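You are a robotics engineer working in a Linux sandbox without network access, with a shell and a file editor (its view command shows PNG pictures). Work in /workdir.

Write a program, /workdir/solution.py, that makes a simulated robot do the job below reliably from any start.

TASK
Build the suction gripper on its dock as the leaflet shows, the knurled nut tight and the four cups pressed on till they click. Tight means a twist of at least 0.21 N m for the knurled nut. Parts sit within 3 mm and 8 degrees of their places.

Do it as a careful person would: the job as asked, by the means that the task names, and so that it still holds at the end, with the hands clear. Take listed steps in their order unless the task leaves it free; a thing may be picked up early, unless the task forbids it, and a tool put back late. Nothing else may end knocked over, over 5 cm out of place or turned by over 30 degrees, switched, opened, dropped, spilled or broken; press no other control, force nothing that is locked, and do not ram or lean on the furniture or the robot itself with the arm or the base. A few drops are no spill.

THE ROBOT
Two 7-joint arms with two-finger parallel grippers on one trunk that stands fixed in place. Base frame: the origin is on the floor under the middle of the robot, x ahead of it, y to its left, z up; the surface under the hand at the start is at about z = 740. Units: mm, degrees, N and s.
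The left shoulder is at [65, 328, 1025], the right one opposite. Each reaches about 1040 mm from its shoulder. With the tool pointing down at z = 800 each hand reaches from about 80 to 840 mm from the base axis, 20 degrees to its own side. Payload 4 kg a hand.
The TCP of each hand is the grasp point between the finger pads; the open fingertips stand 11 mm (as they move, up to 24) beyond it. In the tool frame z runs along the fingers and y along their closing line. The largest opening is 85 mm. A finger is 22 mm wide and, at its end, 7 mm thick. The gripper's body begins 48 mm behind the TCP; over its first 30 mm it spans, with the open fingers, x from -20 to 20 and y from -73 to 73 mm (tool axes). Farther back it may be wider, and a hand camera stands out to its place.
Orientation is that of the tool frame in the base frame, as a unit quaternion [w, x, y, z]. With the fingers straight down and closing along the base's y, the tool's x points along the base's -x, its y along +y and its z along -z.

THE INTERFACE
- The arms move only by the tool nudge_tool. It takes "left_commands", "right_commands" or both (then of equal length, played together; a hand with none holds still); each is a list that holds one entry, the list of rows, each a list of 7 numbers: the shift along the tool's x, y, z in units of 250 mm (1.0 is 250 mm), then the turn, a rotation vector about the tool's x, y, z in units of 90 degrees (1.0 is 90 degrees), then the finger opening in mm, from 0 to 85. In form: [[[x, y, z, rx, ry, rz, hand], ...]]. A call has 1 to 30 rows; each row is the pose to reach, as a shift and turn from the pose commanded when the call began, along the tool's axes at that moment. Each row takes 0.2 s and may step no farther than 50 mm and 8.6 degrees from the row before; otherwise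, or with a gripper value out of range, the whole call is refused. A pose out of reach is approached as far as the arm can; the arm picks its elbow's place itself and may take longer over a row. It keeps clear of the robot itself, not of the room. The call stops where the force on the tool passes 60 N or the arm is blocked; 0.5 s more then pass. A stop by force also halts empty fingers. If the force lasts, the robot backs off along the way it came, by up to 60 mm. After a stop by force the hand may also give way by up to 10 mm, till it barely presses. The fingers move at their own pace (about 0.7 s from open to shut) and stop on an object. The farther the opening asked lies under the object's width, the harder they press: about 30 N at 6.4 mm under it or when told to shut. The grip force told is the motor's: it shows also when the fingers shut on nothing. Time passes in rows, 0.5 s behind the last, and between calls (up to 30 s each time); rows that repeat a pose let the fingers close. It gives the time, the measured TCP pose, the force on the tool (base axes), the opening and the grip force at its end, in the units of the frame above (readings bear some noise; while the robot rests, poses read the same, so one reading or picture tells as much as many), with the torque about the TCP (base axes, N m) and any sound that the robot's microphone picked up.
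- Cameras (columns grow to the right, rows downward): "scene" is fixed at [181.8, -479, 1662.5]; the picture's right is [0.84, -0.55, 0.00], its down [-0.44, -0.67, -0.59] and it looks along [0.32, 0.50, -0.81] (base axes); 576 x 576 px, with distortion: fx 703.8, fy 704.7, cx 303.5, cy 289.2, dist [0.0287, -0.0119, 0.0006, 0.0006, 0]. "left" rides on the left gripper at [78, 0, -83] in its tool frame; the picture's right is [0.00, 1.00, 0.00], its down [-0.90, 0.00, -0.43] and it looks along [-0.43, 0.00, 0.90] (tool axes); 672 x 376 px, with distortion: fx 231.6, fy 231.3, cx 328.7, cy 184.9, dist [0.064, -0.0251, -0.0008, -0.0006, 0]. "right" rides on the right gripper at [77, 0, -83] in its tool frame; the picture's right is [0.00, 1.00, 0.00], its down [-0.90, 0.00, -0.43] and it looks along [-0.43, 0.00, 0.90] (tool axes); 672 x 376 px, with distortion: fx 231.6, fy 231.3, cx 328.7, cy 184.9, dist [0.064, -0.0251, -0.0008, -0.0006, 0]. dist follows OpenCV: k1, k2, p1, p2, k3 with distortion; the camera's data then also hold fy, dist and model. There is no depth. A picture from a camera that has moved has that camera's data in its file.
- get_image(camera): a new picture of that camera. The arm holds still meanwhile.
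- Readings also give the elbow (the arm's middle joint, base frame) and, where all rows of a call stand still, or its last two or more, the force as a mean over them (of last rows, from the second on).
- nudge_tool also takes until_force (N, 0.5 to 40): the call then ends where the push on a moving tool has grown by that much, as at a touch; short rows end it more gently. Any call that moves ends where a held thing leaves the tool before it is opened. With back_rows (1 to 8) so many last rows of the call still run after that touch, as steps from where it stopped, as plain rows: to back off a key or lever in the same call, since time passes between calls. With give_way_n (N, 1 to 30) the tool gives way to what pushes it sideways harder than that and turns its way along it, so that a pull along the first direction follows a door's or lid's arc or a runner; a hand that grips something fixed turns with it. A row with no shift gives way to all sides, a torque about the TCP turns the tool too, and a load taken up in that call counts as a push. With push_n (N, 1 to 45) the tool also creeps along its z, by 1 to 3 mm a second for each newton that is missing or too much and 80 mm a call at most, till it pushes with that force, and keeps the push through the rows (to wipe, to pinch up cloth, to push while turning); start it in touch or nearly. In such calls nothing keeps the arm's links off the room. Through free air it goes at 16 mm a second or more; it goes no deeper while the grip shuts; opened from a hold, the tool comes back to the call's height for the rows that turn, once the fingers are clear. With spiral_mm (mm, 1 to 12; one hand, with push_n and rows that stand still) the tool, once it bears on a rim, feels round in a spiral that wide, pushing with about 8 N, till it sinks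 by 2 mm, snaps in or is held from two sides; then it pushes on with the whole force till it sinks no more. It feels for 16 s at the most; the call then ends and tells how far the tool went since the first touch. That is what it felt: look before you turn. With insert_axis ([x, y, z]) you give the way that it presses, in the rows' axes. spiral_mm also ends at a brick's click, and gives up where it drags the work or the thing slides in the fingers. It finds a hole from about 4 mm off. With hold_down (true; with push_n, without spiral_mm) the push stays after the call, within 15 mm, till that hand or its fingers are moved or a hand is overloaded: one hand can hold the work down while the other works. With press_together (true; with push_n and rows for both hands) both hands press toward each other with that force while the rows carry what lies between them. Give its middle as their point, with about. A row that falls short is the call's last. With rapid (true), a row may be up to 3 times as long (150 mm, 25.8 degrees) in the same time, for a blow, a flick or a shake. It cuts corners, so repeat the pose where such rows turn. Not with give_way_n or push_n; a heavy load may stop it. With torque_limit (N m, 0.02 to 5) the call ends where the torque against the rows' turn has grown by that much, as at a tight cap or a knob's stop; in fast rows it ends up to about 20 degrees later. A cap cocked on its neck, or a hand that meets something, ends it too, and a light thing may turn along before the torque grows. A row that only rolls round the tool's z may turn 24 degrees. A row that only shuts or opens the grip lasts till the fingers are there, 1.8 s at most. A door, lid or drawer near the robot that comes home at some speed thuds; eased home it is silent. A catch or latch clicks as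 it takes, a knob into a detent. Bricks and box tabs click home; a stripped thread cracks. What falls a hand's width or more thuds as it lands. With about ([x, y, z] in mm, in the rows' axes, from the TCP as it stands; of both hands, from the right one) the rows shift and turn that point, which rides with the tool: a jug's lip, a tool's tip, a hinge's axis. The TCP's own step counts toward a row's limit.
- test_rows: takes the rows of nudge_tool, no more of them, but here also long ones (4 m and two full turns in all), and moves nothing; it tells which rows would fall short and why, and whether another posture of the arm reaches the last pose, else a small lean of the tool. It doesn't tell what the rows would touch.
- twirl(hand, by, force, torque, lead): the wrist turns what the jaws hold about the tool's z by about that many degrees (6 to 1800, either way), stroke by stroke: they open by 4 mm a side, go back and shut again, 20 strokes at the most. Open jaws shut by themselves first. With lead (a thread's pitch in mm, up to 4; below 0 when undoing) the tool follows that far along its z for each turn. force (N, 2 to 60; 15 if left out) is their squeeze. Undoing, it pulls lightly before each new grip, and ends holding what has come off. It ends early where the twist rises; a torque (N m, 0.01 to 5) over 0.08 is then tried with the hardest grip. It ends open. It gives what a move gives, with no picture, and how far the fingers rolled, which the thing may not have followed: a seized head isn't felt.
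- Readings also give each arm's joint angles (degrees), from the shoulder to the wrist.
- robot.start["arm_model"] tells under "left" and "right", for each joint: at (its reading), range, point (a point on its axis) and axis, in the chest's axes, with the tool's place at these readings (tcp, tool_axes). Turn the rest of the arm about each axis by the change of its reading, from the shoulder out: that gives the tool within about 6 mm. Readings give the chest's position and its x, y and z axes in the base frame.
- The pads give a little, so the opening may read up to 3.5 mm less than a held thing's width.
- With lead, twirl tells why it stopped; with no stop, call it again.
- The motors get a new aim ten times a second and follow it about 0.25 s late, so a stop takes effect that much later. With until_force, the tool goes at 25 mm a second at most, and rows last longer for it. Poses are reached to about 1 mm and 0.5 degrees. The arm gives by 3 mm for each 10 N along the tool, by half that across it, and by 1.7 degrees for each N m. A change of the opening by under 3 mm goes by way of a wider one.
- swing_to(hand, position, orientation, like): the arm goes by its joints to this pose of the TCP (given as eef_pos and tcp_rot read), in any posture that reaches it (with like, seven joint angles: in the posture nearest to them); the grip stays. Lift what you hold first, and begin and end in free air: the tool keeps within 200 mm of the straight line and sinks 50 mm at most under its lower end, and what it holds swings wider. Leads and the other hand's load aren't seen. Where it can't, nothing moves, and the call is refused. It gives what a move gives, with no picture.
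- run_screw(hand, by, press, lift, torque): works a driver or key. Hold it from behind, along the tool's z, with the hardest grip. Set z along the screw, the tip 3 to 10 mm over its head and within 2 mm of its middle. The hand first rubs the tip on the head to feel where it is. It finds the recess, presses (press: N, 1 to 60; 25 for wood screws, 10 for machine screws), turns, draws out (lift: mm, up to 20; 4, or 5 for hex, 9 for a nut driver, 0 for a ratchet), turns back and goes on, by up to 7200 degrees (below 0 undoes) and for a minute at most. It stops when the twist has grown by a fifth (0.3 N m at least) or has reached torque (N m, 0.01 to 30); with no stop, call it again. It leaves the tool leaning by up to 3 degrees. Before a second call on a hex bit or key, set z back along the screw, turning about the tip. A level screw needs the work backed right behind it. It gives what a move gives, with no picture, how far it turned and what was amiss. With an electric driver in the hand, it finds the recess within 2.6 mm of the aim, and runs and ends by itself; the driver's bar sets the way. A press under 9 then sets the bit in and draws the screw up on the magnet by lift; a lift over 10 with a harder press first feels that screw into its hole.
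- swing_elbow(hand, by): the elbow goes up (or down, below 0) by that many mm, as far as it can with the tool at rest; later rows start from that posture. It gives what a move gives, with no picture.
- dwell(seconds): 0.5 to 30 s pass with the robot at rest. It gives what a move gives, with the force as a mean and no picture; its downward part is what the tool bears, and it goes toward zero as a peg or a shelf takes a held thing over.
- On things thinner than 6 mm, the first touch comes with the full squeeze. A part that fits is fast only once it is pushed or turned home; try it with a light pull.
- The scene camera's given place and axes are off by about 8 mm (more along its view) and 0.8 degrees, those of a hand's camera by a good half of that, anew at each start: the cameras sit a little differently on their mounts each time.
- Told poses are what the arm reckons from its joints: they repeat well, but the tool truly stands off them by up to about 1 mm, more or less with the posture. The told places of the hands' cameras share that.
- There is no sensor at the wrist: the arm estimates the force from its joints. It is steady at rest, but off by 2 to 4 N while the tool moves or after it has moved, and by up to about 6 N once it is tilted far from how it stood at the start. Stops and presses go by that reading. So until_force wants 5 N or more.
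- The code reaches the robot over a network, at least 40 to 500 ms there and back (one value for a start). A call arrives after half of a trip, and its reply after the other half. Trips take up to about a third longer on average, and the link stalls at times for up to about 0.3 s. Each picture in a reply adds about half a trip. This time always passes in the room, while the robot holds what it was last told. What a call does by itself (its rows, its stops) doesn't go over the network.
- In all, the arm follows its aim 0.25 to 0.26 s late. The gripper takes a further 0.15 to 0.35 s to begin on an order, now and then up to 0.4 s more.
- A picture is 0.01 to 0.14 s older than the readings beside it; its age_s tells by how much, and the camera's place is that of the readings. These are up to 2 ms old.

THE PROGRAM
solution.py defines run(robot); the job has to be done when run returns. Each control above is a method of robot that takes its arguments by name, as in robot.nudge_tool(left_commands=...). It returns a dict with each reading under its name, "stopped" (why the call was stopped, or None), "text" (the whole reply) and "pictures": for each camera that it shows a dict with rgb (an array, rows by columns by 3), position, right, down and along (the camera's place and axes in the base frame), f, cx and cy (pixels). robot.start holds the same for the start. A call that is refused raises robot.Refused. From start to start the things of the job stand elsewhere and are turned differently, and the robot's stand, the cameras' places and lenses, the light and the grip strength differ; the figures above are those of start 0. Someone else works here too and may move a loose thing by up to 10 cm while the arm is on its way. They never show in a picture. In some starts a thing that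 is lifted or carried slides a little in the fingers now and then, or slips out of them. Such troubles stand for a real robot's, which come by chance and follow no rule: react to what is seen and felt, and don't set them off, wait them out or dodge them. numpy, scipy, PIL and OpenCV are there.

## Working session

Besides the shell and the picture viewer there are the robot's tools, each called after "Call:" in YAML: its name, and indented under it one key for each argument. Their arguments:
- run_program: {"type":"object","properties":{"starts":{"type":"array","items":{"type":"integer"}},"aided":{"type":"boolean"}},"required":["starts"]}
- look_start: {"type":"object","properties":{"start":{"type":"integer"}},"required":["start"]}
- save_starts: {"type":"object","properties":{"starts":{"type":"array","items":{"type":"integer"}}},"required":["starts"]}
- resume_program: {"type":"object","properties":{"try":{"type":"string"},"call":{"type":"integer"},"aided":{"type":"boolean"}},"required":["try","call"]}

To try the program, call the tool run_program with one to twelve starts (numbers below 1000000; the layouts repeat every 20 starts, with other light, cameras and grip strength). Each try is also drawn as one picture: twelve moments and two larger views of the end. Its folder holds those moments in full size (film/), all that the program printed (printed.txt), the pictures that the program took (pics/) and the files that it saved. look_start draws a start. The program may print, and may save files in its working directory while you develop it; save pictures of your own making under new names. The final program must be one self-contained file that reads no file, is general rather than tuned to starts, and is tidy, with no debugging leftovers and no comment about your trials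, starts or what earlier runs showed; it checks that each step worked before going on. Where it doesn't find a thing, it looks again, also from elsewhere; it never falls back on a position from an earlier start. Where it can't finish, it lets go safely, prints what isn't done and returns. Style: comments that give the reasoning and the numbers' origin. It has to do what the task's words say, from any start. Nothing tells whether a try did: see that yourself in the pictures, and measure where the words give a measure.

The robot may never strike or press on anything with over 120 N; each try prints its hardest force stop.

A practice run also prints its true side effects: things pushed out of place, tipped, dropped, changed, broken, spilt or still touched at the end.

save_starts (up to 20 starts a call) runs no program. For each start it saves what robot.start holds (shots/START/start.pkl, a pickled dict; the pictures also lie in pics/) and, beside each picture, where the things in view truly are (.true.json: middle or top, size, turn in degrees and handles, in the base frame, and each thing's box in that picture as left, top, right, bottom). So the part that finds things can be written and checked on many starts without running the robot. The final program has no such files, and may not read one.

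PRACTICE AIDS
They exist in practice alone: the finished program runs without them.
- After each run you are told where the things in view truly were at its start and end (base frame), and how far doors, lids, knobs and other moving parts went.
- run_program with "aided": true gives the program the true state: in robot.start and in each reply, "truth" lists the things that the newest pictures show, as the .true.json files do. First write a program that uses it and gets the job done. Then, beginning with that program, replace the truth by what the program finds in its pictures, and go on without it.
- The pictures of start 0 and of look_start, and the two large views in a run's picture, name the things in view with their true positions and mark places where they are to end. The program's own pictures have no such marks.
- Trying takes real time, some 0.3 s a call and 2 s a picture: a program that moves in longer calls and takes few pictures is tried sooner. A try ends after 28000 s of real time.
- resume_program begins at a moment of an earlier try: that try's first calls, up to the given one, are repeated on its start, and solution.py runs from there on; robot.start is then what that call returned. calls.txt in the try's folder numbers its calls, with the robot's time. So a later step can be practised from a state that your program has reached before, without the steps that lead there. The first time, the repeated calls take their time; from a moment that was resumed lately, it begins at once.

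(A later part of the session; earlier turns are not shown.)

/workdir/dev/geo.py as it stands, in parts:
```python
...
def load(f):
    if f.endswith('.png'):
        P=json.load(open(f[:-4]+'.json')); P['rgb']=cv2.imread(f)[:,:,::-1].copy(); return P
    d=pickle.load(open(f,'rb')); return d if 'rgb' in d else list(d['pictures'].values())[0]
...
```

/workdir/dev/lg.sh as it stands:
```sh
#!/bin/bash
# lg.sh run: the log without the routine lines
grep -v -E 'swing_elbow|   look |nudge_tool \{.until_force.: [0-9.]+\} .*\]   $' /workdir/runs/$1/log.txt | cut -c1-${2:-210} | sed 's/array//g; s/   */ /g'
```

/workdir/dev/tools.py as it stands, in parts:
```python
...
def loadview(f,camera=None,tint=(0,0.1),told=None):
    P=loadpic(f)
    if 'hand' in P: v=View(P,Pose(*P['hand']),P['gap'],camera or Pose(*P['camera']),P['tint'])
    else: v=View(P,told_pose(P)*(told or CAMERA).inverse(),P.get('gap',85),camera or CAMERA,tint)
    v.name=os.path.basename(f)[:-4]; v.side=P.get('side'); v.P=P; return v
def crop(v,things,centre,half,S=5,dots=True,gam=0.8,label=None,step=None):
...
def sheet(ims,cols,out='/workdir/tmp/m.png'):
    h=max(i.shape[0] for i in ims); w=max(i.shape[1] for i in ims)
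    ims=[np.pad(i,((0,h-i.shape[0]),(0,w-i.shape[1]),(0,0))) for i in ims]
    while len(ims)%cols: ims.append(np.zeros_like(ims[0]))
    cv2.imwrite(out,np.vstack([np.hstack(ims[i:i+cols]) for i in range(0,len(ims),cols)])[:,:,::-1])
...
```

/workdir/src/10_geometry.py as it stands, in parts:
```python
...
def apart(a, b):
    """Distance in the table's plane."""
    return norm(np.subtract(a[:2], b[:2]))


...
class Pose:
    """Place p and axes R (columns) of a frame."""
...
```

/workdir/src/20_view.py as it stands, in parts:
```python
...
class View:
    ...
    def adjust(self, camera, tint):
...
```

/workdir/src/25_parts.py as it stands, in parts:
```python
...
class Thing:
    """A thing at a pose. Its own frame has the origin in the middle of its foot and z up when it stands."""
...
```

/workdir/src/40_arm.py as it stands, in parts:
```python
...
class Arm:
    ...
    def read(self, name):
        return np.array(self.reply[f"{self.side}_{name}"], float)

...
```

View /workdir/runs/012_start0/film.png

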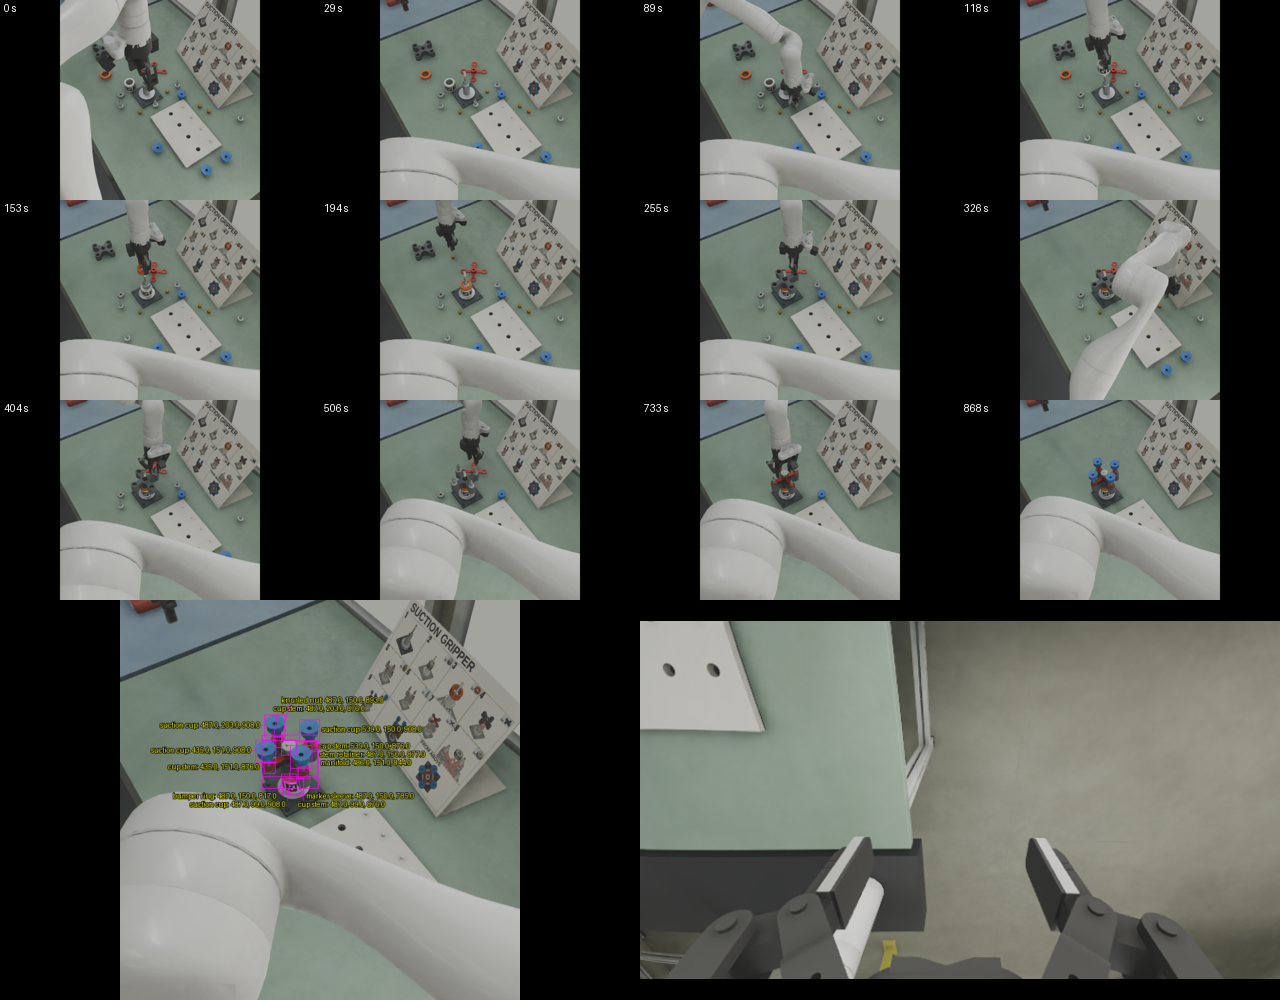

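```bash
cd /workdir && sed -n '30,36p' runs/012_start1/log.txt | cut -c1-220; echo; dev/lg.sh 012_start2 | grep -n -B6 -m4 'PRINT' | cut -c1-200; echo ...; tail -22 runs/012_start2/log.txt | cut -c1-220 | sed 's/   */ /g'
```

```text
  45.0 c20    stem [ 742.4 -460.1  765. ] tilt 0.0 yaw 0.0 m1.26
  45.0 c20    nut [498.9  43.5 747.3] tilt 0.0 yaw 0.0 m1.47
  45.0 c20    sleeve [452.6 -36.4 763. ] tilt 0.0 yaw 0.0 m1.11
  45.0 c20    stem [ 756.8 -307.7  765. ] tilt 0.0 yaw -0.0 m1.17
  45.0 c20    dock [569.2 -49.7 821. ] tilt 0.0 yaw -0.3 m0.00
  45.0 c20 survey real 83 s
  45.0 c20 ==== STEP 0 ('sleeve', None, 22, 162) real 83

48- 141.2 c49 PLAN r stem [ 586.7 -173.6 749.7] t103 c1.3/1.5 y-3 l0 w23 tip14.0 -> [400. 125.] t103 +0.0 y0 l0 (7.1s)
49- 152.0 c51 now stem [ 588.3 -169. 749.9] tilt 103.9 yaw 14.5 m0.59 moved 4.9 TRUE [590.0, -96.0, 765.0] tilt 0 err [ -1.7 -73. -15.1]
50- 152.0 c51 now filter [ 570.5 -233.8 747.9] tilt 90.0 yaw 31.2 m1.44 moved 13.2 TRUE [577.0, -231.0, 763.0] tilt 0 err [ -6.5 -2.8 -15.1]
51- 152.0 c51 GONE filter [ 572.3 -246.8 747.9] tilt 90.0 yaw 74.7 m1.63 TRUE [577.0, -231.0, 763.0] tilt 0 err [ -4.7 -15.8 -15.1]
52- 152.0 c51 PLAN r stem [ 588.3 -169. 749.9] t104 c0.9/1.1 y15 l0 w23 tip14.4 -> [400. 125.] t104 +0.0 y20 l0 (4.4s)
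53- 163.0 c53 nudge_tool {'until_force': 10.0} [ 575.3 -172.8 778.9] F [-0.2 1.5 0.7] gap 33.3 j [ 8 49 -15 86 15 47 -14] stopped in row 15 (right hand): FELT 
54: 165.0 c54 PRINT Trying again: the stem is not in the fingers as planned.
55- 165.0 c54 PLAN r stem [ 588.3 -169. 749.9] t104 c0.7/0.9 y15 l0 w23 tip14.4 -> [400. 125.] t104 +0.0 y20 l0 (0.1s)
56- 166.4 c56 now stem [ 587.9 -169.2 749.8] tilt 103.7 yaw 11.7 m0.59 moved 0.5 TRUE [590.0, -96.0, 765.0] tilt 0 err [ -2.1 -73.2 -15.2]
57- 166.4 c56 PLAN r stem [ 587.9 -169.2 749.8] t104 c1.0/1.2 y12 l0 w23 tip13.5 -> [400. 125.] t104 +0.0 y20 l0 (0.2s)
58- 172.9 c58 nudge_tool {'until_force': 10.0} [ 575. -172.7 778.8] F [-0.4 0.1 0. ] gap 32.7 j [ 9 49 -14 86 14 47 -16] stopped in row 16 (right hand): FELT 
59: 174.9 c59 PRINT Trying again: the stem is not in the fingers as planned.
60- 174.9 c59 PLAN r stem [ 587.9 -169.2 749.8] t104 c1.0/1.2 y12 l0 w23 tip13.5 -> [400. 125.] t104 +0.0 y20 l0 (0.2s)
61- 176.9 c61 now stem [ 587.9 -168.9 749.7] tilt 103.1 yaw 12.2 m0.60 moved 0.3 TRUE [590.0, -96.0, 765.0] tilt 0 err [ -2.1 -72.9 -15.3]
62- 176.9 c61 PLAN r stem [ 587.9 -168.9 749.7] t103 c0.8/1.0 y12 l0 w23 tip14.0 -> [400. 125.] t103 +0.0 y20 l0 (0.1s)
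63- 183.5 c63 nudge_tool {'until_force': 10.0} [ 575.3 -172.7 778.9] F [ 1.5 -0.6 2.7] gap 33.3 j [ 9 49 -13 86 14 47 -15] stopped in row 15 (right hand): FELT 
64: 185.6 c64 PRINT Trying again: the stem is not in the fingers as planned.
--
148- 576.1 c171 now filter [ 576.1 -226.5 749. ] tilt 0.0 yaw -0.0 m1.36 moved 25.4 TRUE [577.0, -231.0, 763.0] tilt 0 err [ -0.9 4.5 -14. ]
149- 576.1 c171 GONE filter [ 566.7 -250.1 747.9] tilt 90.0 yaw 75.4 m1.00 TRUE [577.0, -231.0, 763.0] tilt 0 err [-10.3 -19.1 -15.1]
150- 576.1 c171 PLAN r filter [ 576.1 -226.5 749. ] t0 c1.8/3.5 y0 l0 w16 tip11.0 -> port 3 +20.0 y40 l0 (0.4s)
151- 589.3 c173 now filter [ 570.8 -229. 747.9] tilt 90.0 yaw 5.2 m1.37 moved 5.9 TRUE [577.0, -231.0, 763.0] tilt 0 err [ -6.2 2. -15.1]
152- 589.3 c173 PLAN r cup [ 526.1 -262.1 771.8] t0 c0.9/1.2 y0 l0 w41 tip21.8 -> [400. 125.] t0 +0.0 y0 l0 (0.6s)
153- 595.4 c175 now cup [ 525.8 -262.5 771.8] tilt 0.0 yaw 0.0 m1.62 moved 0.5 TRUE [495.0, -420.0, 772.0] tilt 0 err [ 30.8 157.5 -0.2]
154: 595.4 c175 PRINT Trying again: the pictures of the cup do not agree.
...
1013.1 c293 PRINT Trying again: the filter is not in the fingers as planned.
1013.1 c293 PLAN r filter [ 575.3 -236.8 747.9] t90 c1.5/1.7 y82 l0 w16 tip16.5 -> [ 475. -525.] t90 +0.0 y60 l0 (0.2s)
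1015.1 c295 look v080 right [ 575.72 -228.65 838.12] gap 85.2
1015.1 c295 now filter [ 574.4 -236.3 747.9] tilt 90.0 yaw 82.4 m1.39 moved 1.0 TRUE [577.0, -231.0, 763.0] tilt 0 err [ -2.6 -5.3 -15.1]
1015.1 c295 PLAN r filter [ 574.4 -236.3 747.9] t90 c1.5/1.7 y82 l0 w16 tip16.5 -> [ 475. -525.] t90 +0.0 y60 l0 (0.1s)
1028.3 c297 nudge_tool {'until_force': 10.0} [ 576.3 -230.5 777.1] F [ 1.9 0.7 -0.7] gap 25.5 j [ 5 48 -10 89 10 44 64] stopped in row 16 (right hand): FELT 
1030.4 c298 PRINT Trying again: the filter is not in the fingers as planned.
1030.4 c298 PLAN r filter [ 574.4 -236.3 747.9] t90 c1.5/1.7 y82 l0 w16 tip16.5 -> [ 475. -525.] t90 +0.0 y60 l0 (0.2s)
1032.4 c300 look v081 right [ 574.99 -227.86 838.57] gap 84.9
1032.4 c300 now filter [ 574.7 -236.8 747.9] tilt 90.0 yaw 84.8 m1.44 moved 0.5 TRUE [577.0, -231.0, 763.0] tilt 0 err [ -2.3 -5.8 -15.1]
1032.4 c300 PLAN r filter [ 574.7 -236.8 747.9] t90 c1.6/1.7 y85 l0 w16 tip1.5 -> [ 475. -525.] t90 +0.0 y60 l0 (0.2s)
1045.8 c302 nudge_tool {'until_force': 10.0} [ 576.4 -230.9 777.3] F [ 1.9 -2. 0.2] gap 25.5 j [ 4 48 -11 89 11 45 65] stopped in row 16 (right hand): FELT 
1047.9 c303 PRINT Trying again: the filter is not in the fingers as planned.
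1047.9 c303 PLAN r filter [ 574.7 -236.8 747.9] t90 c1.5/1.7 y85 l0 w16 tip16.5 -> [ 475. -525.] t90 +0.0 y60 l0 (0.2s)
1049.3 c305 look v082 right [ 574.17 -228.9 837.89] gap 85.2
1049.3 c305 now filter [ 574.8 -236.5 747.9] tilt 90.0 yaw 85.5 m1.43 moved 0.3 TRUE [577.0, -231.0, 763.0] tilt 0 err [ -2.2 -5.5 -15.1]
1049.3 c305 PLAN r filter [ 574.8 -236.5 747.9] t90 c1.5/1.7 y85 l0 w16 tip16.5 -> [ 475. -525.] t90 +0.0 y60 l0 (0.1s)
1068.1 c307 nudge_tool {'until_force': 10.0} [ 576.6 -230.8 777.2] F [-0.3 -1.3 -0.1] gap 26.4 j [ 4 48 -11 89 12 45 65] stopped in row 16 (right hand): FELT 
1070.2 c308 PRINT Trying again: the filter is not in the fingers as planned.
1070.2 c308 PRINT Stopped: the filter could not be brought to its place
1072.5 c310 swing_elbow {'by': 300} [ 414.2 539. 1036.8] F [-2.7 1. -0.7] gap 85.2 j [-7 16 32 92 -9 75 40] 
1076.2 c311 END real 1543 cpu 465
```

```bash
cd /workdir && cat > dev/h3.py <<'E'
exec(open('/workdir/dev/tools.py').read())
# h3.py run kind half views...: crops round the known things of a kind
run,kind,half=sys.argv[1],sys.argv[2],int(sys.argv[3]); ims=[]
st=pickle.load(open(f'/workdir/runs/{run}/state00.pkl','rb'))
for n in sys.argv[4:]:
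    v=loadview(f'/workdir/runs/{run}/v{int(n):03d}.pkl'); P=v.P
    th=[Thing(k,Pose(p,R)) for k,p,R in P['things']]
    if int(n)<9:
        a=st['arms'][P['side']=='right']; v.adjust(Pose(*a['camera']),a['tint']); th=[Thing(k,Pose(*p)) for k,p,m in st['things']]
    t=min((t for t in th if t.kind==kind),key=lambda t:apart(t.middle,v.hand.p))
    ims.append(crop(v,[(u.solid,u.pose) for u in th if apart(u.middle,t.middle)<120],t.middle,half,S=250/half,label=v.name,gam=0.7))
sheet(ims,3)
E
OMP_NUM_THREADS=1 python3 dev/h3.py 012_start1 dock 70 3 4 6 7 8 9
```

```text
(no output)
```

View /workdir/tmp/m.png

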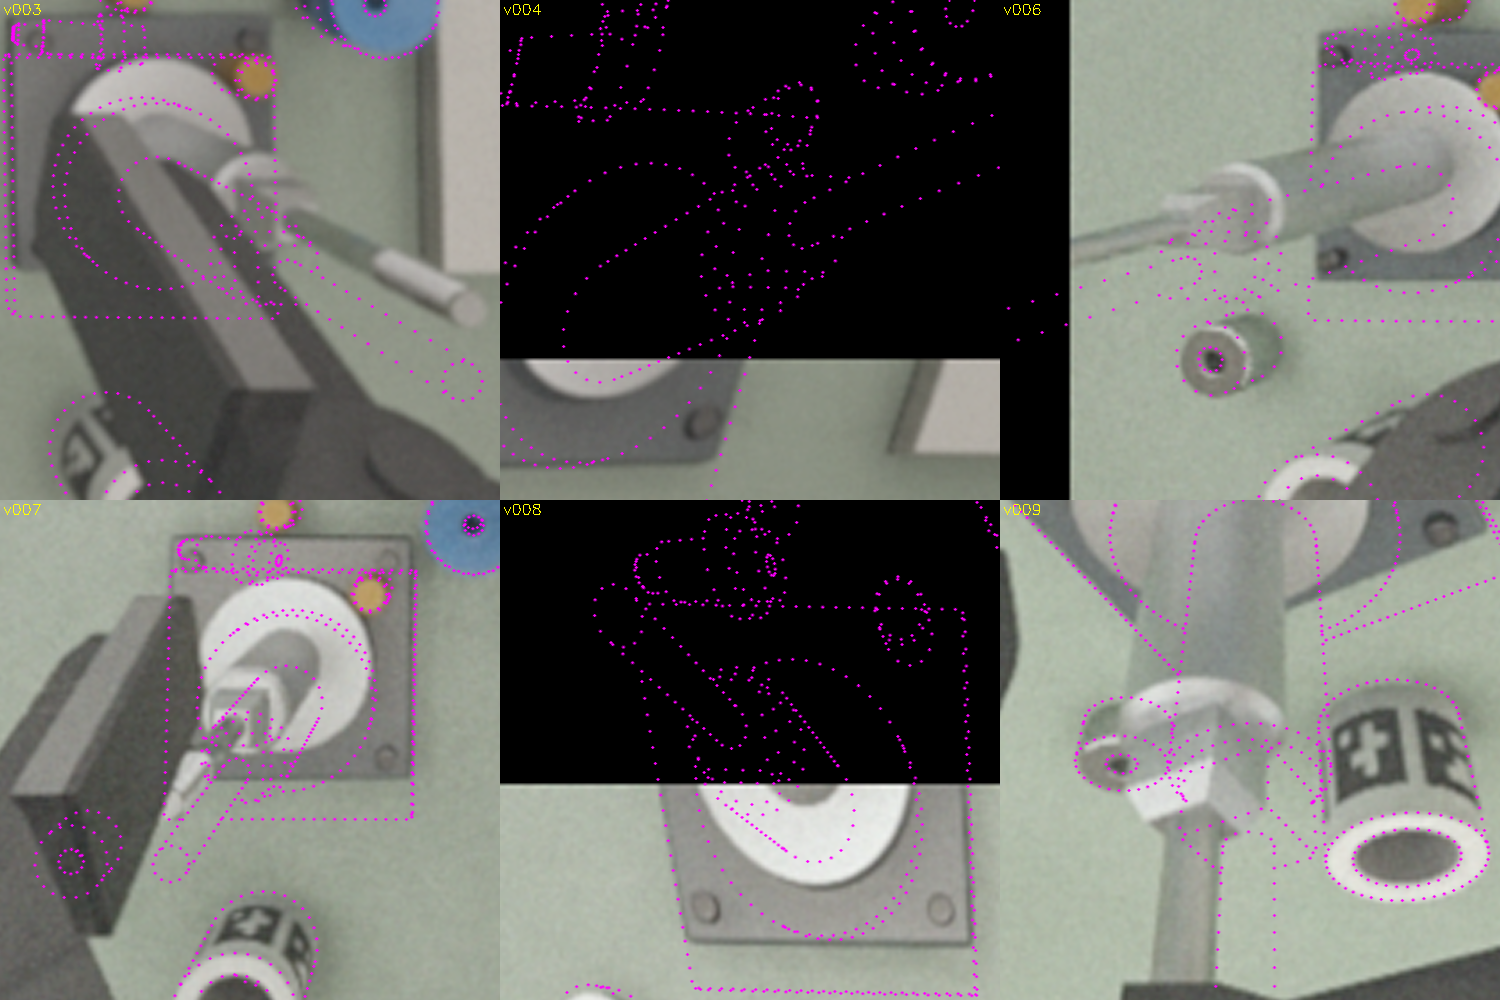

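```bash
cd /workdir && for s in 0 2 4; do dev/lg.sh 012_start$s | sed -n '5,27p' | cut -d' ' -f4- | tr '\n' ';' | sed 's/tilt //g; s/yaw //g'; echo; done; OMP_NUM_THREADS=1 python3 dev/h3.py 012_start2 board 150 3 4 5 6 7 8
```

```text
left [-7.47 4.27 1.41] [ 0.01 -0.25 -0.13] [0.01 0.09];right [ 2.36 2.06 -4.27] [-0.32 -0.1 -0.36] [-0.05 0.05];board [ 517.1 -101.4 751. ] 0.0 -91.3 m1.51;leaflet [824.1 91.6 867. ] 34.0 -8.7 m1.42;manifold [444.1 525.5 756. ] 0.0 31.7 m1.34;retainer [591.1 257.2 748.8] 0.0 54.0 m1.52;ring [377.8 368.3 749.4] 0.0 -0.0 m1.44;cup [609.8 48. 757.8] 0.0 -0.0 m1.61;cup [ 377.2 -111.2 757.8] 0.0 0.0 m1.46;cup [ 479.1 -287.2 757.8] 0.0 0.0 m1.59;cup [ 572.5 -290.5 757.8] 0.0 -0.0 m1.42;filter [663. -85.3 749. ] 0.0 0.0 m1.38;filter [406.7 83.7 749. ] 0.0 -0.0 m1.37;filter [647.9 -40.2 749. ] 0.0 0.0 m1.36;filter [571.9 111.2 749. ] 0.0 0.0 m1.38;stem [630. 110.8 765. ] 0.0 0.0 m1.32;stem [484.3 75. 765. ] 0.0 -0.0 m1.47;stem [ 748.1 -191.6 765. ] 0.0 0.0 m1.21;sleeve [442.2 233.2 763. ] 0.0 -0.0 m1.34;nut [381.9 215.9 747.3] 0.0 -0.0 m1.48;stem [351.3 156.8 765. ] 0.0 -0.0 m1.17;dock [484.7 150.7 821. ] 0.0 0.1 m0.00;survey real 102 s;
left [-2.6 1.61 -2.79] [-0.4 0.51 -0.16] [0.01 0.12];right [ 1.66 2.7 -6.03] [-0.03 -0.64 -0.12] [-0. 0.11];board [ 483.6 -343.5 751. ] 0.0 1.4 m0.81;leaflet [ 828.1 -101.5 867. ] 34.0 -7.3 m1.38;manifold [609.3 389.4 756. ] 0.0 86.9 m1.35;retainer [573.8 150.5 748.8] 0.0 42.9 m1.44;ring [343.9 34.5 749.4] 0.0 0.0 m1.26;cup [ 527.4 -261. 771.8] 0.0 0.0 m1.45;cup [ 496.8 -416.7 771.8] 0.0 -0.0 m1.47;cup [ 381.2 -355.6 770.7] 66.5 -94.8 m1.06;cup [604.1 8. 757.8] 0.0 -0.0 m1.29;filter [ 649.7 -380.7 749. ] 0.0 -0.0 m1.28;filter [ 678.2 -179.9 749. ] 0.0 -0.0 m1.18;filter [ 555.2 -486.3 749. ] 0.0 -0.0 m1.31;filter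 [ 572.3 -246.8 747.9] 90.0 74.7 m1.63;sleeve [432.4 136.4 763. ] 0.0 0.0 m1.39;stem [591.1 -92.4 765. ] 0.0 -0.0 m1.30;stem [ 659.1 -235.6 765. ] 0.0 -0.0 m1.33;stem [ 334.2 -148.8 765. ] 0.0 0.0 m1.10;nut [357.6 -47.7 747.3] 0.0 -0.0 m1.34;stem [ 586.7 -173.6 749.7] 103.0 -2.6 m1.26;dock [486.4 -49. 821. ] 0.0 0.2 m0.00;survey real 115 s;
left [-0.7 2.75 0.64] [-0.01 0.81 0.14] [-0.02 0.13];right [-0.36 3.21 -7.6 ] [-0.33 -0.53 -0.23] [-0.02 0.11];board [ 571.8 -253.2 751. ] 0.0 -89.9 m1.67;leaflet [ 915.5 -115.8 867. ] 34.0 -2.6 m1.47;manifold [550.1 395.7 756. ] 0.0 4.8 m1.28;retainer [743.8 216.7 748.8] 0.0 82.1 m1.58;ring [544.9 252.5 749.4] 0.0 0.0 m1.36;cup [430.6 91.7 757.8] 0.0 0.0 m1.50;cup [408.5 11.8 757.8] 0.0 -0.0 m1.47;cup [ 419.9 -352.6 757.8] 180.0 -0.0 m1.43;cup [ 616.2 -217.4 771.8] 0.0 -0.0 m1.62;filter [ 686.5 -330.4 749. ] 0.0 0.0 m1.35;filter [ 712.2 -203.8 749. ] 0.0 -0.0 m1.38;filter [438. -83. 749.] 0.0 0.0 m1.34;filter [633.4 29.8 749. ] 0.0 -0.0 m1.37;stem [ 722.3 -373.5 749.6] 102.5 -1.4 m0.98;stem [663.7 77.1 765. ] 0.0 0.0 m1.35;sleeve [662.7 -51.1 763. ] 0.0 0.0 m1.49;stem [ 468. -440.1 765. ] 0.0 -0.0 m1.48;nut [773.3 10.1 747.3] 0.0 -0.0 m1.64;stem [311.4 -52.8 765. ] 0.0 0.0 m0.98;dock [536.2 2. 821. ] 0.0 0.2 m0.00;survey real 86 s;
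```

View /workdir/tmp/m.png

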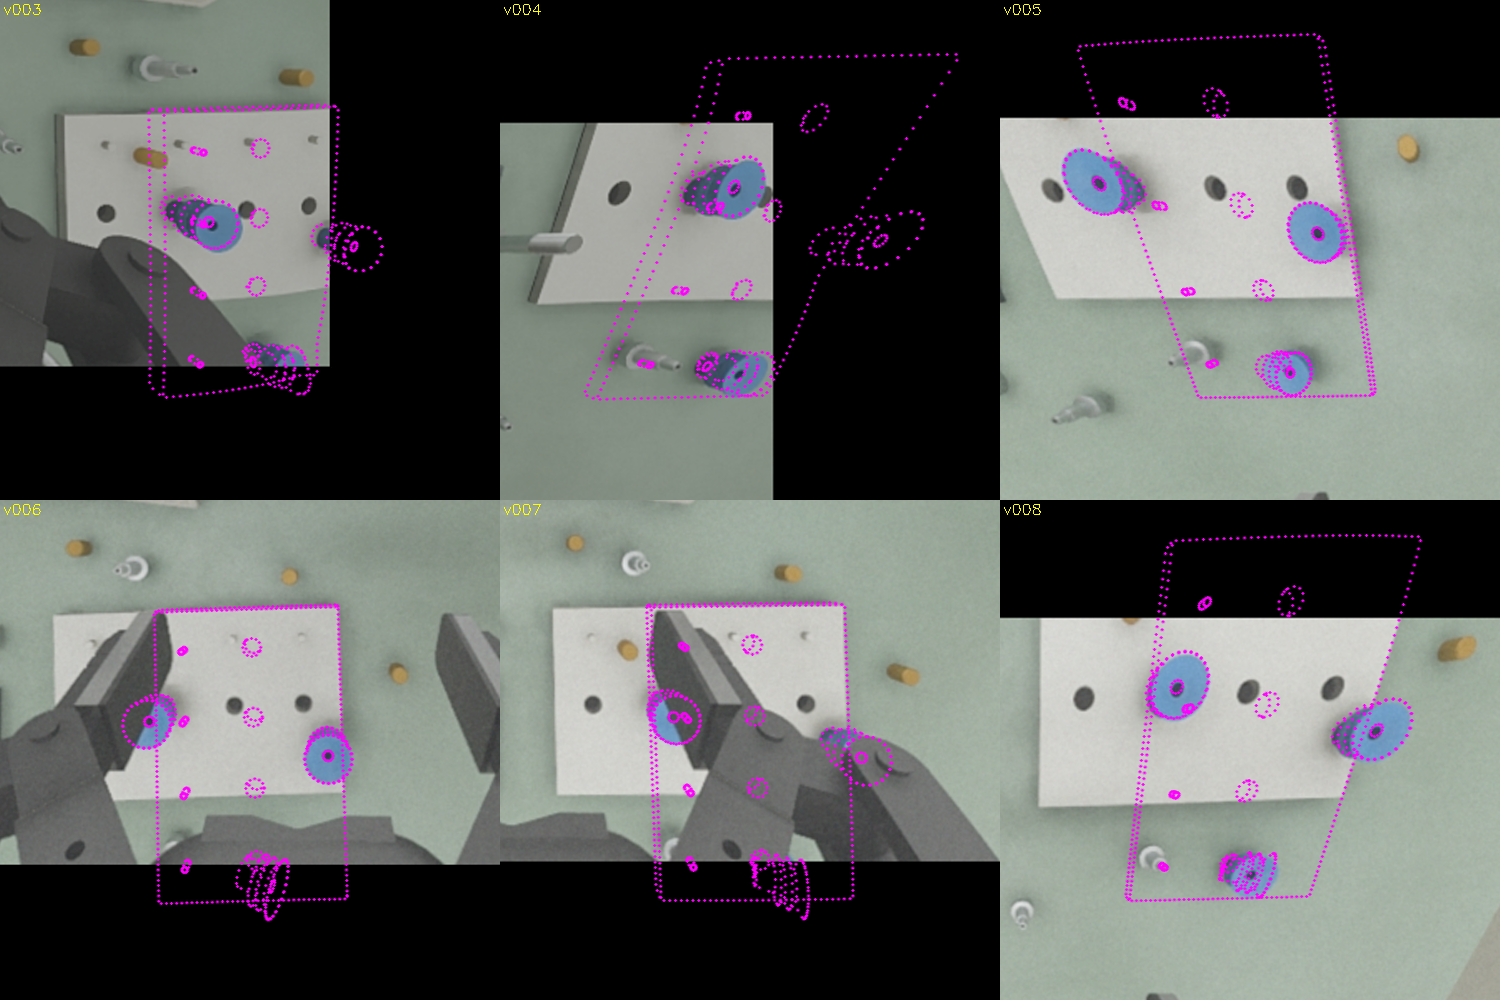

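```bash
cd /workdir && dev/lg.sh 012_start1 190 | awk '/STEP 11/{p=1} p' | grep -v -E 'PLAN|moved [0-2]\.' | head -90
```

```text
1059.7 c372 ==== STEP 11 ('retainer', None, 128, 162) real 1481
1081.6 c381 PRINT Trying again: the retainer is not in the fingers as planned.
1083.6 c383 now retainer [716.9 126.9 748.8] tilt 0.0 yaw 49.8 m1.50 moved 54.1 TRUE [718.0, 127.0, 749.0] tilt 0 err [-1.1 -0.1 -0.2]
1083.6 c383 GONE retainer [724.8 180.3 748.8] tilt 0.0 yaw 49.4 m1.45 TRUE [718.0, 127.0, 749.0] tilt 0 err [ 6.8 53.3 -0.2]
1094.7 c389 in hand 1.0 [-0.4 -0.1 0.7 -0.7 0.1] 0.53 [-0.7 -0. 1.1 -0.2 0. ] 0.54 TRUE [717.0, 127.0, 749.0] tilt 0 err [-0.7 -0.4 -1. ]
1099.7 c391 in hand 1.1 [-0.2 -0. 0. 1. -0. ] 0.64 [-0.2 -0. -0. 1. -0. ] 0.62 TRUE [585.0, -47.0, 924.0] tilt 0 err [-1.5 0.5 -0.9]
1099.7 c391 seat (([585.87, -49.81, 867.83]), ([ 1.57, -1.49, -0.17]), 'yaw -0.10 twist -0.37')
1107.1 c393 lower retainer high 2.1 off [ 0.6 -0.22 2.05]
1111.0 c396 HOME retainer (([ 0.24, 0.33, -1.83]), 0.603335440158844) TRUE [587.0, -50.0, 877.0] tilt 0 err [-1.1 0.2 -0.2]
1111.0 c396 ==== STEP 12 ('nut', None, 145.7, 162) real 1548
1129.3 c403 in hand 0.7 [-0.2 0.1 0.2 0.3 -0. ] 0.62 [-0.4 0.1 0.4 0.2 -0. ] 0.62 TRUE [499.0, 43.0, 748.0] tilt 0 err [-2.4 1.1 -0.9]
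1133.4 c405 in hand 1.1 [-0.2 0.2 0.3 -0.6 -0. ] 0.59 [-0.5 0.2 0.6 -0.9 -0. ] 0.61 TRUE [588.0, -51.0, 922.0] tilt 0 err [-2.3 0.8 -1.4]
1133.4 c405 seat (([584.8 , -49.23, 885.41]), ([-1. , 0.57, -0.29]), 'yaw -0.29 twist -0.49')
1137.6 c407 lower nut high 0.1 off [-0.15 0.27 9.13]
1202.2 c408 twirl {'by': 1080} [585.6 -48.2 918.3] F [0.9 1.4 0.6] gap 45.2 j [ 45 48 37 64 -27 76 -162] {'fingers rolled': 890.0, 'strokes': 6} 
1263.1 c409 twirl {'by': 1080} [585.8 -48.6 916.3] F [0.6 0.1 1.3] gap 45.2 j [ 44 48 35 64 -26 76 -163] {'fingers rolled': 720.0, 'strokes': 5} 
1328.4 c410 twirl {'by': 1080} [586.1 -48.6 914.5] F [ 1. -0.2 2. ] gap 45.6 j [ 29 45 1 63 0 72 -33] {'fingers rolled': 553.0, 'strokes': 6} the twist at the wrist rose to th
1331.9 c413 HOME nut (([1.25, 0.84, 1.95]), 0.583064079284668) TRUE [587.0, -50.0, 893.0] tilt 0 err [-2.1 0.7 0. ]
1331.9 c413 ==== STEP 13 ('cup', 0, 150, 162) real 1873
1348.2 c419 in hand 0.4 [ 0.3 -0. -0. -0.1 -0. ] 0.53 [ 0.4 -0. -0.1 -0.1 -0. ] 0.54 TRUE [476.0, -526.0, 758.0] tilt 0 err [-0.8 1. -0.2]
1354.0 c421 in hand 0.4 [-0.2 -0.1 0.1 -0.4 -0. ] 0.50 [-0.2 -0.1 0.2 -0.5 -0. ] 0.50 TRUE [640.0, -51.0, 930.0] tilt 0 err [-2.7 1.7 0.5]
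1354.0 c421 seat (([636.43, -48.98, 888.75]), ([-0.38, 0.57, -1.25]), 'yaw -0.20 twist -0.41')
1358.8 c423 nudge_tool {'until_force': 8.0} [637.9 -49. 934.8] F [-0.3 0.6 5. ] gap 39.6 j [ 25 52 -2 46 1 82 -26] {'heard': 'snap'} 
1358.8 c423 lower cup high 1.5 off [-0.47 0.11 1.52]
1362.7 c426 HOME cup (([ 0.61, -0.15, 1.01]), 0.609630286693573) TRUE [639.0, -50.0, 908.0] tilt 0 err [-2.8 1.1 -0.2]
1362.7 c426 ==== STEP 14 ('cup', 1, 150, 162) real 1919
1382.0 c433 in hand 0.6 [-0.1 -0. 0.1 -0.5 -0. ] 0.42 [-0.2 -0. 0.2 -0.6 -0. ] 0.42 TRUE [402.0, 100.0, 758.0] tilt 0 err [-1.1 -1. -0.3]
1386.4 c435 in hand 0.9 [-0.4 -0. 0.2 0.3 -0. ] 0.50 [-0.4 -0. 0.2 0.3 -0. ] 0.51 TRUE [585.0, 4.0, 932.0] tilt 0 err [-1. -0. -0.3]
1386.4 c435 seat (([585.91, 1.48, 888.92]), ([ 1.64, -1.85, -1.08]), 'yaw -0.13 twist -0.49')
1391.4 c437 nudge_tool {'until_force': 8.0} [588. 2.3 934.6] F [0.9 0.2 7. ] gap 40.0 j [ 32 48 2 54 -2 78 -30] {'heard': 'snap'} 
1391.4 c437 lower cup high 0.6 off [ 0.6 -0.01 0.64]
1395.3 c440 HOME cup (([ 0.83, -0.02, -0.64]), 0.5447956919670105) TRUE [587.0, 2.0, 908.0] tilt 0 err [-1.3 -0.4 -0.2]
1395.3 c440 ==== STEP 15 ('cup', 2, 150, 162) real 1966
1413.3 c447 in hand 0.4 [-0.1 0.1 -0.1 0.1 -0. ] 0.58 [-0.1 0.1 -0.1 0.1 -0. ] 0.59 TRUE [782.0, -234.0, 758.0] tilt 0 err [-1.5 1.9 -0.1]
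1418.2 c449 in hand 0.3 [-0.1 0. -0. -0.2 -0. ] 0.66 [-0.1 0. 0. -0.4 -0. ] 0.65 TRUE [536.0, -51.0, 932.0] tilt 1 err [-1.6 1.6 0.2]
1418.2 c449 seat (([532.47, -48.53, 888.83]), ([-1.04, 1.77, -1.17]), 'yaw -0.29 twist -0.58')
1422.9 c451 nudge_tool {'until_force': 8.0} [531.8 -48.3 934.8] F [ 0.8 -0.4 6.7] gap 40.4 j [ 38 31 6 87 4 52 -36] {'heard': 'snap'} 
1422.9 c451 lower cup high 1.1 off [0.14 0.17 1.1 ]
1426.8 c454 HOME cup (([ 0.69, -0.01, 1.51]), 0.7880408763885498) TRUE [535.0, -49.0, 908.0] tilt 0 err [-2.5 0.5 -0.2]
1426.8 c454 ==== STEP 16 ('cup', 3, 150, 162) real 2011
1438.2 c456 now cup [ 466.8 -407.6 757.8] tilt 180.0 yaw 0.0 m1.61 moved 3.0 TRUE [535.0, -49.0, 908.0] tilt 0 err [ -68.2 -358.6 -150.2]
1449.4 c460 in hand 1.1 [ 0.3 0.1 -1. -0.6 0. ] 0.55 [ 0.3 0.1 -1.1 -0.9 0. ] 0.55 TRUE [535.0, -49.0, 908.0] tilt 0 err [ -68.7 -358.5 -149.3]
1459.5 c462 nudge_tool {} [464.9 128.2 803.3] F [ 1.4 1.6 -0.9] gap 0.0 j [ 80 61 15 80 51 56 -128] stopped in row 7 (right hand): the held thing left the tool 
1460.5 c463 SEARCH ['cup']
1463.4 c465 now cup [524.6 117.5 757.8] tilt 180.0 yaw -0.0 m1.59 moved 129.1 TRUE [587.0, 2.0, 908.0] tilt 0 err [ -62.4 115.5 -150.2]
1463.4 c465 PRINT Trying again: the cup slipped out of the fingers.
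1490.8 c473 in hand 0.7 [-0.7 0. 0.2 0.4 0. ] 0.47 [-0.7 -0. 0.2 0.3 0. ] 0.47 TRUE [587.0, 2.0, 908.0] tilt 0 err [ -60. 114.5 -150.4]
1496.7 c475 in hand 2.1 [-0. -0. 0.9 1.4 0. ] 0.47 [ 0.1 -0. 0.7 2.5 -0. ] 0.47 TRUE [587.0, 2.0, 908.0] tilt 0 err [ -86.9 149. -117.8]
1521.8 c485 in hand 1.4 [ 0.1 -0.1 0.3 0.7 0. ] 0.44 [ 0.4 -0. 0.3 0.6 -0. ] 0.43 TRUE [587.0, 2.0, 908.0] tilt 0 err [ -88.9 148.2 -150.6]
1526.9 c487 in hand 1.5 [ 0.2 -0.1 -0.1 -0.1 0. ] 0.47 [ 0.1 -0.1 -0.2 0. 0. ] 0.46 TRUE [587.0, 2.0, 908.0] tilt 0 err [-137.8 97.2 -116.4]
1549.9 c497 in hand 0.3 [-0.1 -0.2 -0.1 -0.5 -0. ] 0.41 [-0.1 -0.2 -0.2 -0.6 -0. ] 0.41 TRUE [587.0, 2.0, 908.0] tilt 0 err [-137.6 97.4 -150.1]
1557.2 c499 in hand 0.3 [-0. -0.1 -0.2 0.5 0. ] 0.48 [-0. -0.1 -0.2 0.6 0. ] 0.49 TRUE [535.0, -49.0, 908.0] tilt 0 err [ 49.9 -51.1 23.7]
1557.2 c499 seat (([ 584.8 , -101.94, 889.12]), ([ 0.63, -1.21, -0.88]), 'yaw -0.39 twist -0.54')
1562.2 c501 nudge_tool {'until_force': 8.0} [ 586.7 -102. 934.3] F [-0.1 -0.2 6. ] gap 39.6 j [40 60 7 28 -6 92 -8] {'heard': 'snap'} 
1562.2 c501 lower cup high 0.9 off [ 0.51 -0.27 0.86]
1568.0 c504 HOME cup (([0.94, 0.29, 0.4 ]), 0.6295503377914429) TRUE [535.0, -50.0, 908.0] tilt 0 err [ 49.8 -52.1 -0.2]
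1575.7 c507 END real 2218 cpu 311
```

```bash
cd /workdir && for s in 0 4; do echo == $s; dev/lg.sh 012_start$s 190 | grep -E 'HOME|lower|twirl|snap|PRINT|UNTW|END|tilt (6|8|9|10|18)[0-9.]* yaw|in hand ([2-9]|1[0-9])' | cut -d' ' -f3- | cut -c1-170; done
```

```text
== 0
c44 lower sleeve high -0.1 off [-0.97 -0.4 39.84]
c47 HOME sleeve (([ 0.83, 0.09, -1.01]), 0.6245425939559937) TRUE [487.0, 150.0, 785.0] tilt 0 err [-2.3 1. 0. ]
c58 lower ring high 0.7 off [-0.02 0.45 23.01]
c61 HOME ring (([ 0.25, -0.52, 0.74]), 0.7855661511421204) TRUE [487.0, 150.0, 817.0] tilt 0 err [-2. 1.3 0.4]
c84 lower manifold high 0.9 off [-0.78 0.17 0.88]
c87 HOME manifold (([-0.67, 0.14, 0.37]), 0.5586202144622803) TRUE [486.0, 151.0, 844.0] tilt 0 err [-0.2 1.3 0. ]
c97 lower filter high -0.3 off [-0.14 -0.22 21.71]
c100 HOME filter (np.float32(0.40369084), np.float64(0.0)) TRUE [538.0, 151.0, 841.0] tilt 0 err [-1. 1.3 0. ]
c115 lower filter high -0.3 off [ 0.04 0.44 21.67]
c118 HOME filter (np.float32(0.34871793), np.float64(0.0)) TRUE [486.0, 203.0, 841.0] tilt 0 err [-1.2 0.6 0. ]
c128 lower filter high -0.1 off [-0.17 0.19 21.91]
c131 HOME filter (np.float32(0.36214644), np.float64(6.258597386087544e-05)) TRUE [434.0, 150.0, 841.0] tilt 0 err [-1.1 1.2 0. ]
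c142 lower filter high -0.4 off [-0.23 0.45 21.56]
c145 HOME filter (np.float32(0.3777453), np.float64(0.007736842459661854)) TRUE [486.0, 99.0, 841.0] tilt 0 err [1.3 1.1 0. ]
c155 lower stem high -1.6 off [ 0.5 -0.2 -1.6]
c158 HOME stem (([ 0.66, 0.41, -1.95]), 0.705795407295227) TRUE [539.0, 150.0, 876.0] tilt 0 err [-0. 2.5 1. ]
c169 lower stem high -1.5 off [-0.16 0.57 -1.54]
c172 HOME stem (([-0.83, 0.37, -0.1 ]), 0.6641258001327515) TRUE [486.0, 203.0, 876.0] tilt 0 err [0.1 1. 1. ]
c183 lower stem high -1.2 off [-0.3 0.06 -1.18]
c186 HOME stem (([-0.49, 0.87, -1.57]), 0.6443754434585571) TRUE [435.0, 151.0, 876.0] tilt 0 err [-1.3 0.8 1. ]
c198 lower stem high -1.0 off [ 0.4 -0.44 -1.04]
c201 HOME stem (([-0.31, 0.32, -1.51]), 0.5938410758972168) TRUE [487.0, 99.0, 876.0] tilt 0 err [-1.1 0.6 1. ]
c214 lower retainer high 0.1 off [ 0.06 -0.19 0.08]
c217 HOME retainer (([ 0.33, -0.5 , 1.36]), 0.6566475033760071) TRUE [487.0, 150.0, 877.0] tilt 0 err [-1.9 -0.1 -0.2]
c229 lower nut high -0.2 off [ 0.28 -0.33 8.83]
c230 twirl {'by': 1080} [488.1 149.8 918.9] F [-0.5 1.2 1.3] gap 46.7 j [-12 41 -59 93 38 67 175] {'fingers rolled': 1000.0, 'strokes': 6} 
c231 twirl {'by': 1080} [487.2 151.2 915.6] F [0.4 0.2 0.9] gap 46.4 j [-13 42 -60 93 39 67 174] {'fingers rolled': 720.0, 'strokes': 5} 
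c232 twirl {'by': 1080} [487.9 150.5 913.3] F [-0.8 0.2 2.3] gap 45.1 j [ 7 31 -24 94 14 58 55] {'fingers rolled': 449.0, 'strokes': 5} the twist at the wrist rose to th
c235 HOME nut (([1.32, 1.44, 1.57]), 0.7173042297363281) TRUE [487.0, 150.0, 893.0] tilt 0 err [-1.7 -0.3 0. ]
c247 nudge_tool {'until_force': 14.0} [539.5 150.8 934.1] F [-1.4 5.9 7.7] gap 39.7 j [ 13 33 -12 83 8 64 63] {'heard': 'snap'} 
c247 lower cup high 1.3 off [0.21 1.53 1.32]
c250 HOME cup (([0.42, 0.12, 3.55]), 0.6612399220466614) TRUE [539.0, 150.0, 908.0] tilt 0 err [-0.6 0.4 -0.2]
c260 nudge_tool {'until_force': 8.0} [486.9 204.2 934.7] F [-0.6 0. 7.2] gap 40.0 j [ 6 26 -14 96 7 59 67] {'heard': 'snap'} 
c260 lower cup high 0.8 off [ 0.05 -0.11 0.84]
c263 HOME cup (([-0.32, -0.45, 2.25]), 0.7096939086914062) TRUE [487.0, 203.0, 908.0] tilt 0 err [-0.1 1.4 -0.2]
c276 nudge_tool {'until_force': 8.0} [434.5 150.2 934.1] F [ 0.4 -0.3 0.8] gap 40.0 j [ 60 46 18 58 -13 77 -44] {'heard': 'snap'} stopped in row 8 (right hand): FELT 
c276 lower cup high 0.5 off [ 0.22 -0.07 0.55]
c279 HOME cup (([ 0.64, -0.07, 0.49]), 0.6744140982627869) TRUE [487.0, 203.0, 908.0] tilt 0 err [-53.3 -50.7 -0.2]
c289 nudge_tool {'until_force': 8.0} [487.6 98.3 934. ] F [ 0.9 -0.9 4.4] gap 40.3 j [ 52 46 17 59 -12 76 -38] {'heard': 'snap'} 
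c289 lower cup high -0.0 off [ 0.42 0.12 -0.05]
c292 HOME cup (([0.56, 0.33, 0.61]), 0.6825952529907227) TRUE [487.0, 99.0, 908.0] tilt 0 err [-1.2 0.8 -0.2]
c295 END real 1215 cpu 124
== 4
c20 cup [ 419.9 -352.6 757.8] tilt 180.0 yaw -0.0 m1.43
c20 stem [ 722.3 -373.5 749.6] tilt 102.5 yaw -1.4 m0.98
c26 in hand 2.4 [-0.3 0.1 1.3 -1.2 -0. ] 0.49 [-0.5 0.1 1.6 -1.2 -0. ] 0.51 TRUE [663.0, -53.0, 763.0] tilt 0 err [-0.3 1.6 -1.3]
c28 in hand 2.5 [ 0.4 0.1 0.1 -0.8 -0. ] 0.58 [ 0.5 0.1 0. -0.8 -0. ] 0.58 TRUE [536.0, 1.0, 938.0] tilt 0 err [-0.3 1.3 -1.1]
c31 lower sleeve high -0.5 off [ 0.33 -0.68 39.45]
c34 HOME sleeve (([ 1.07, -0.37, 0.22]), 0.6400241255760193) TRUE [537.0, 0.0, 785.0] tilt 0 err [-0.9 1.9 0. ]
c46 lower ring high 0.2 off [-0.52 0.15 22.53]
c49 HOME ring (([-0.4 , 0.39, -1.82]), 0.6363403797149658) TRUE [537.0, 0.0, 817.0] tilt 0 err [-1.1 0.9 0.4]
c62 lower manifold high -0.8 off [ 0.16 -0.01 -0.83]
c65 HOME manifold (([-0.1 , 0.49, -0.84]), 0.3882637023925781) TRUE [537.0, 1.0, 844.0] tilt 0 err [-1. -0.5 0. ]
c77 lower filter high -0.1 off [-0.04 0.32 21.93]
c80 HOME filter (np.float32(0.31822866), np.float64(0.0)) TRUE [590.0, 0.0, 841.0] tilt 0 err [-1.9 1.6 0. ]
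c90 lower filter high -0.1 off [-0.35 -0.53 21.93]
c93 HOME filter (np.float32(0.34194362), np.float64(0.0)) TRUE [537.0, 53.0, 841.0] tilt 0 err [-0.6 0.1 0. ]
c103 lower filter high -0.1 off [ 0.04 -0.28 21.92]
c106 HOME filter (np.float32(0.31918263), np.float64(0.0)) TRUE [485.0, 0.0, 841.0] tilt 0 err [-0.4 2. 0. ]
c117 lower filter high -0.7 off [-0.46 0.07 19.49]
c120 HOME filter (np.float32(0.30550084), np.float64(0.0)) TRUE [537.0, -52.0, 841.0] tilt 0 err [-1.2 0.7 0. ]
c131 lower stem high -0.7 off [-0. -0.07 -0.69]
c134 HOME stem (([ 0.47, -0.66, -2.14]), 0.6195072531700134) TRUE [589.0, 0.0, 876.0] tilt 0 err [-1.1 2.1 1. ]
c146 lower stem high -1.0 off [-0.15 -0.13 -1.05]
c149 HOME stem (([-0.52, -0. , -2.14]), 0.5916789770126343) TRUE [538.0, 52.0, 876.0] tilt 0 err [-1.7 1.3 1. ]
c159 lower stem high -0.3 off [ 0.87 -0.42 -0.29]
c162 HOME stem (([1.16, 1.81, 1.57]), 0.49485501646995544) TRUE [485.0, 3.0, 876.0] tilt 0 err [-1.3 -1.5 1. ]
c165 now stem [ 722.1 -378.8 751.1] tilt 107.4 yaw -1.9 m1.02 moved 5.2 TRUE [722.0, -380.0, 750.0] tilt 103 err [0.1 1.2 1.1]
c169 in hand 2.4 [-0.3 -0.4 0.4 -2.2 -0. ] 0.27 [-0.4 -0.6 1.2 -6. -0. ] 0.29 TRUE [722.0, -381.0, 750.0] tilt 103 err [-0.4 1.2 0.5]
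c172 in hand 3.6 [-0.1 0.1 0.2 -1.6 0. ] 0.22 [ 0.4 0.6 8.7 -21.9 0. ] 0.23 TRUE [475.0, 224.0, 784.0] tilt 103 err [-0.9 0.6 0.6]
c178 now stem [525.2 204.2 750.1] tilt 104.6 yaw 40.8 m1.06 moved 4.4 TRUE [527.0, 201.0, 750.0] tilt 103 err [-1.8 3.2 0.1]
c182 now stem [526.9 203.4 749.7] tilt 103.1 yaw 44.2 m1.02 moved 1.9 TRUE [527.0, 201.0, 750.0] tilt 103 err [-0.1 2.4 -0.3]
c202 lower stem high -0.3 off [ 0.1 -0.18 -0.35]
c205 HOME stem (([ 0.53, 1.01, -2.12]), 0.49478045105934143) TRUE [536.0, -51.0, 876.0] tilt 0 err [-2.4 0.3 1. ]
c216 lower retainer high -0.7 off [-0.3 -0.47 -0.67]
c219 HOME retainer (([-0.11, 0.13, -0.65]), 0.4953421354293823) TRUE [537.0, 0.0, 877.0] tilt 0 err [-0.8 1.2 -0.2]
c241 lower nut high 0.6 off [ 0.49 -0.01 9.63]
c242 twirl {'by': 1080} [536.5 0. 918.7] F [-0.8 0.7 0.6] gap 46.0 j [ 13 51 -48 67 37 77 162] {'fingers rolled': 880.0, 'strokes': 6} 
c243 twirl {'by': 1080} [536.9 0.4 915.6] F [-0.2 -0.4 0.1] gap 46.8 j [ 13 51 -48 67 36 76 163] {'fingers rolled': 720.0, 'strokes': 5} 
c244 twirl {'by': 1080} [536.3 0.7 913. ] F [-0.7 1.1 0.7] gap 46.0 j [32 43 -5 68 3 69 -1] {'fingers rolled': 584.0, 'strokes': 6} the twist at the wrist rose to the tor
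c247 HOME nut (([-0.17, 0.71, -2.19]), 0.6318634748458862) TRUE [537.0, 0.0, 893.0] tilt 0 err [-0.8 1.2 0. ]
c259 nudge_tool {'until_force': 8.0} [589.6 -2. 933.6] F [-2.2 -0.2 7.7] gap 40.0 j [ 38 49 15 53 -11 80 -26] {'heard': 'snap'} 
c259 lower cup high 1.0 off [-0.15 -0.14 0.99]
c262 HOME cup (([0.64, 0.15, 0.81]), 0.5505539178848267) TRUE [589.0, -2.0, 908.0] tilt 0 err [-1. 2. -0.2]
c274 nudge_tool {'until_force': 8.0} [539.9 52.4 934.5] F [ 1.2 -0.5 2.1] gap 39.6 j [ 31 38 2 73 -1 69 -39] {'heard': 'snap'} stopped in row 8 (left hand): FELT 
c274 lower cup high 0.2 off [-0.45 -0.12 0.23]
c277 HOME cup (([ 0.69, -0.2 , 0.31]), 0.5067960619926453) TRUE [539.0, 52.0, 908.0] tilt 0 err [-1.8 0.8 -0.2]
c287 nudge_tool {'until_force': 8.0} [485.2 1.7 933.9] F [-0.1 1.7 7.4] gap 40.0 j [ 30 37 -13 76 8 68 6] {'heard': 'snap'} 
c287 lower cup high 0.9 off [ 0.06 -0.09 0.94]
c290 HOME cup (([ 0.49, -0.66, 1.47]), 0.5468992590904236) TRUE [485.0, 2.0, 908.0] tilt 0 err [-0.8 1.4 -0.2]
c300 in hand 2.8 [ 0.4 -0.1 1.6 0.9 0. ] 0.55 [ 0.8 -0.1 2.3 0.9 0. ] 0.56 TRUE [539.0, 52.0, 908.0] tilt 0 err [ -38.1 149.5 -117.4]
c304 now cup [501.7 200.5 757.9] tilt 82.3 yaw -0.3 m1.54 moved 0.9 TRUE [539.0, 52.0, 908.0] tilt 0 err [ -37.3 148.5 -150.1]
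c308 now cup [502.6 199.8 757.9] tilt 82.3 yaw -0.5 m1.43 moved 1.2 TRUE [539.0, 52.0, 908.0] tilt 0 err [ -36.4 147.8 -150.1]
c328 nudge_tool {'until_force': 8.0} [536. -51.6 934.1] F [0.2 1. 1.3] gap 39.6 j [ 37 46 -2 57 2 76 -30] {'heard': 'snap'} stopped in row 8 (left hand): FELT 
c328 lower cup high 1.0 off [0.26 0.13 1.02]
c331 HOME cup (([0.87, 0.54, 0.16]), 0.5210455060005188) TRUE [485.0, 2.0, 908.0] tilt 0 err [ 48.8 -52.8 -0.2]
c334 END real 1294 cpu 136
```

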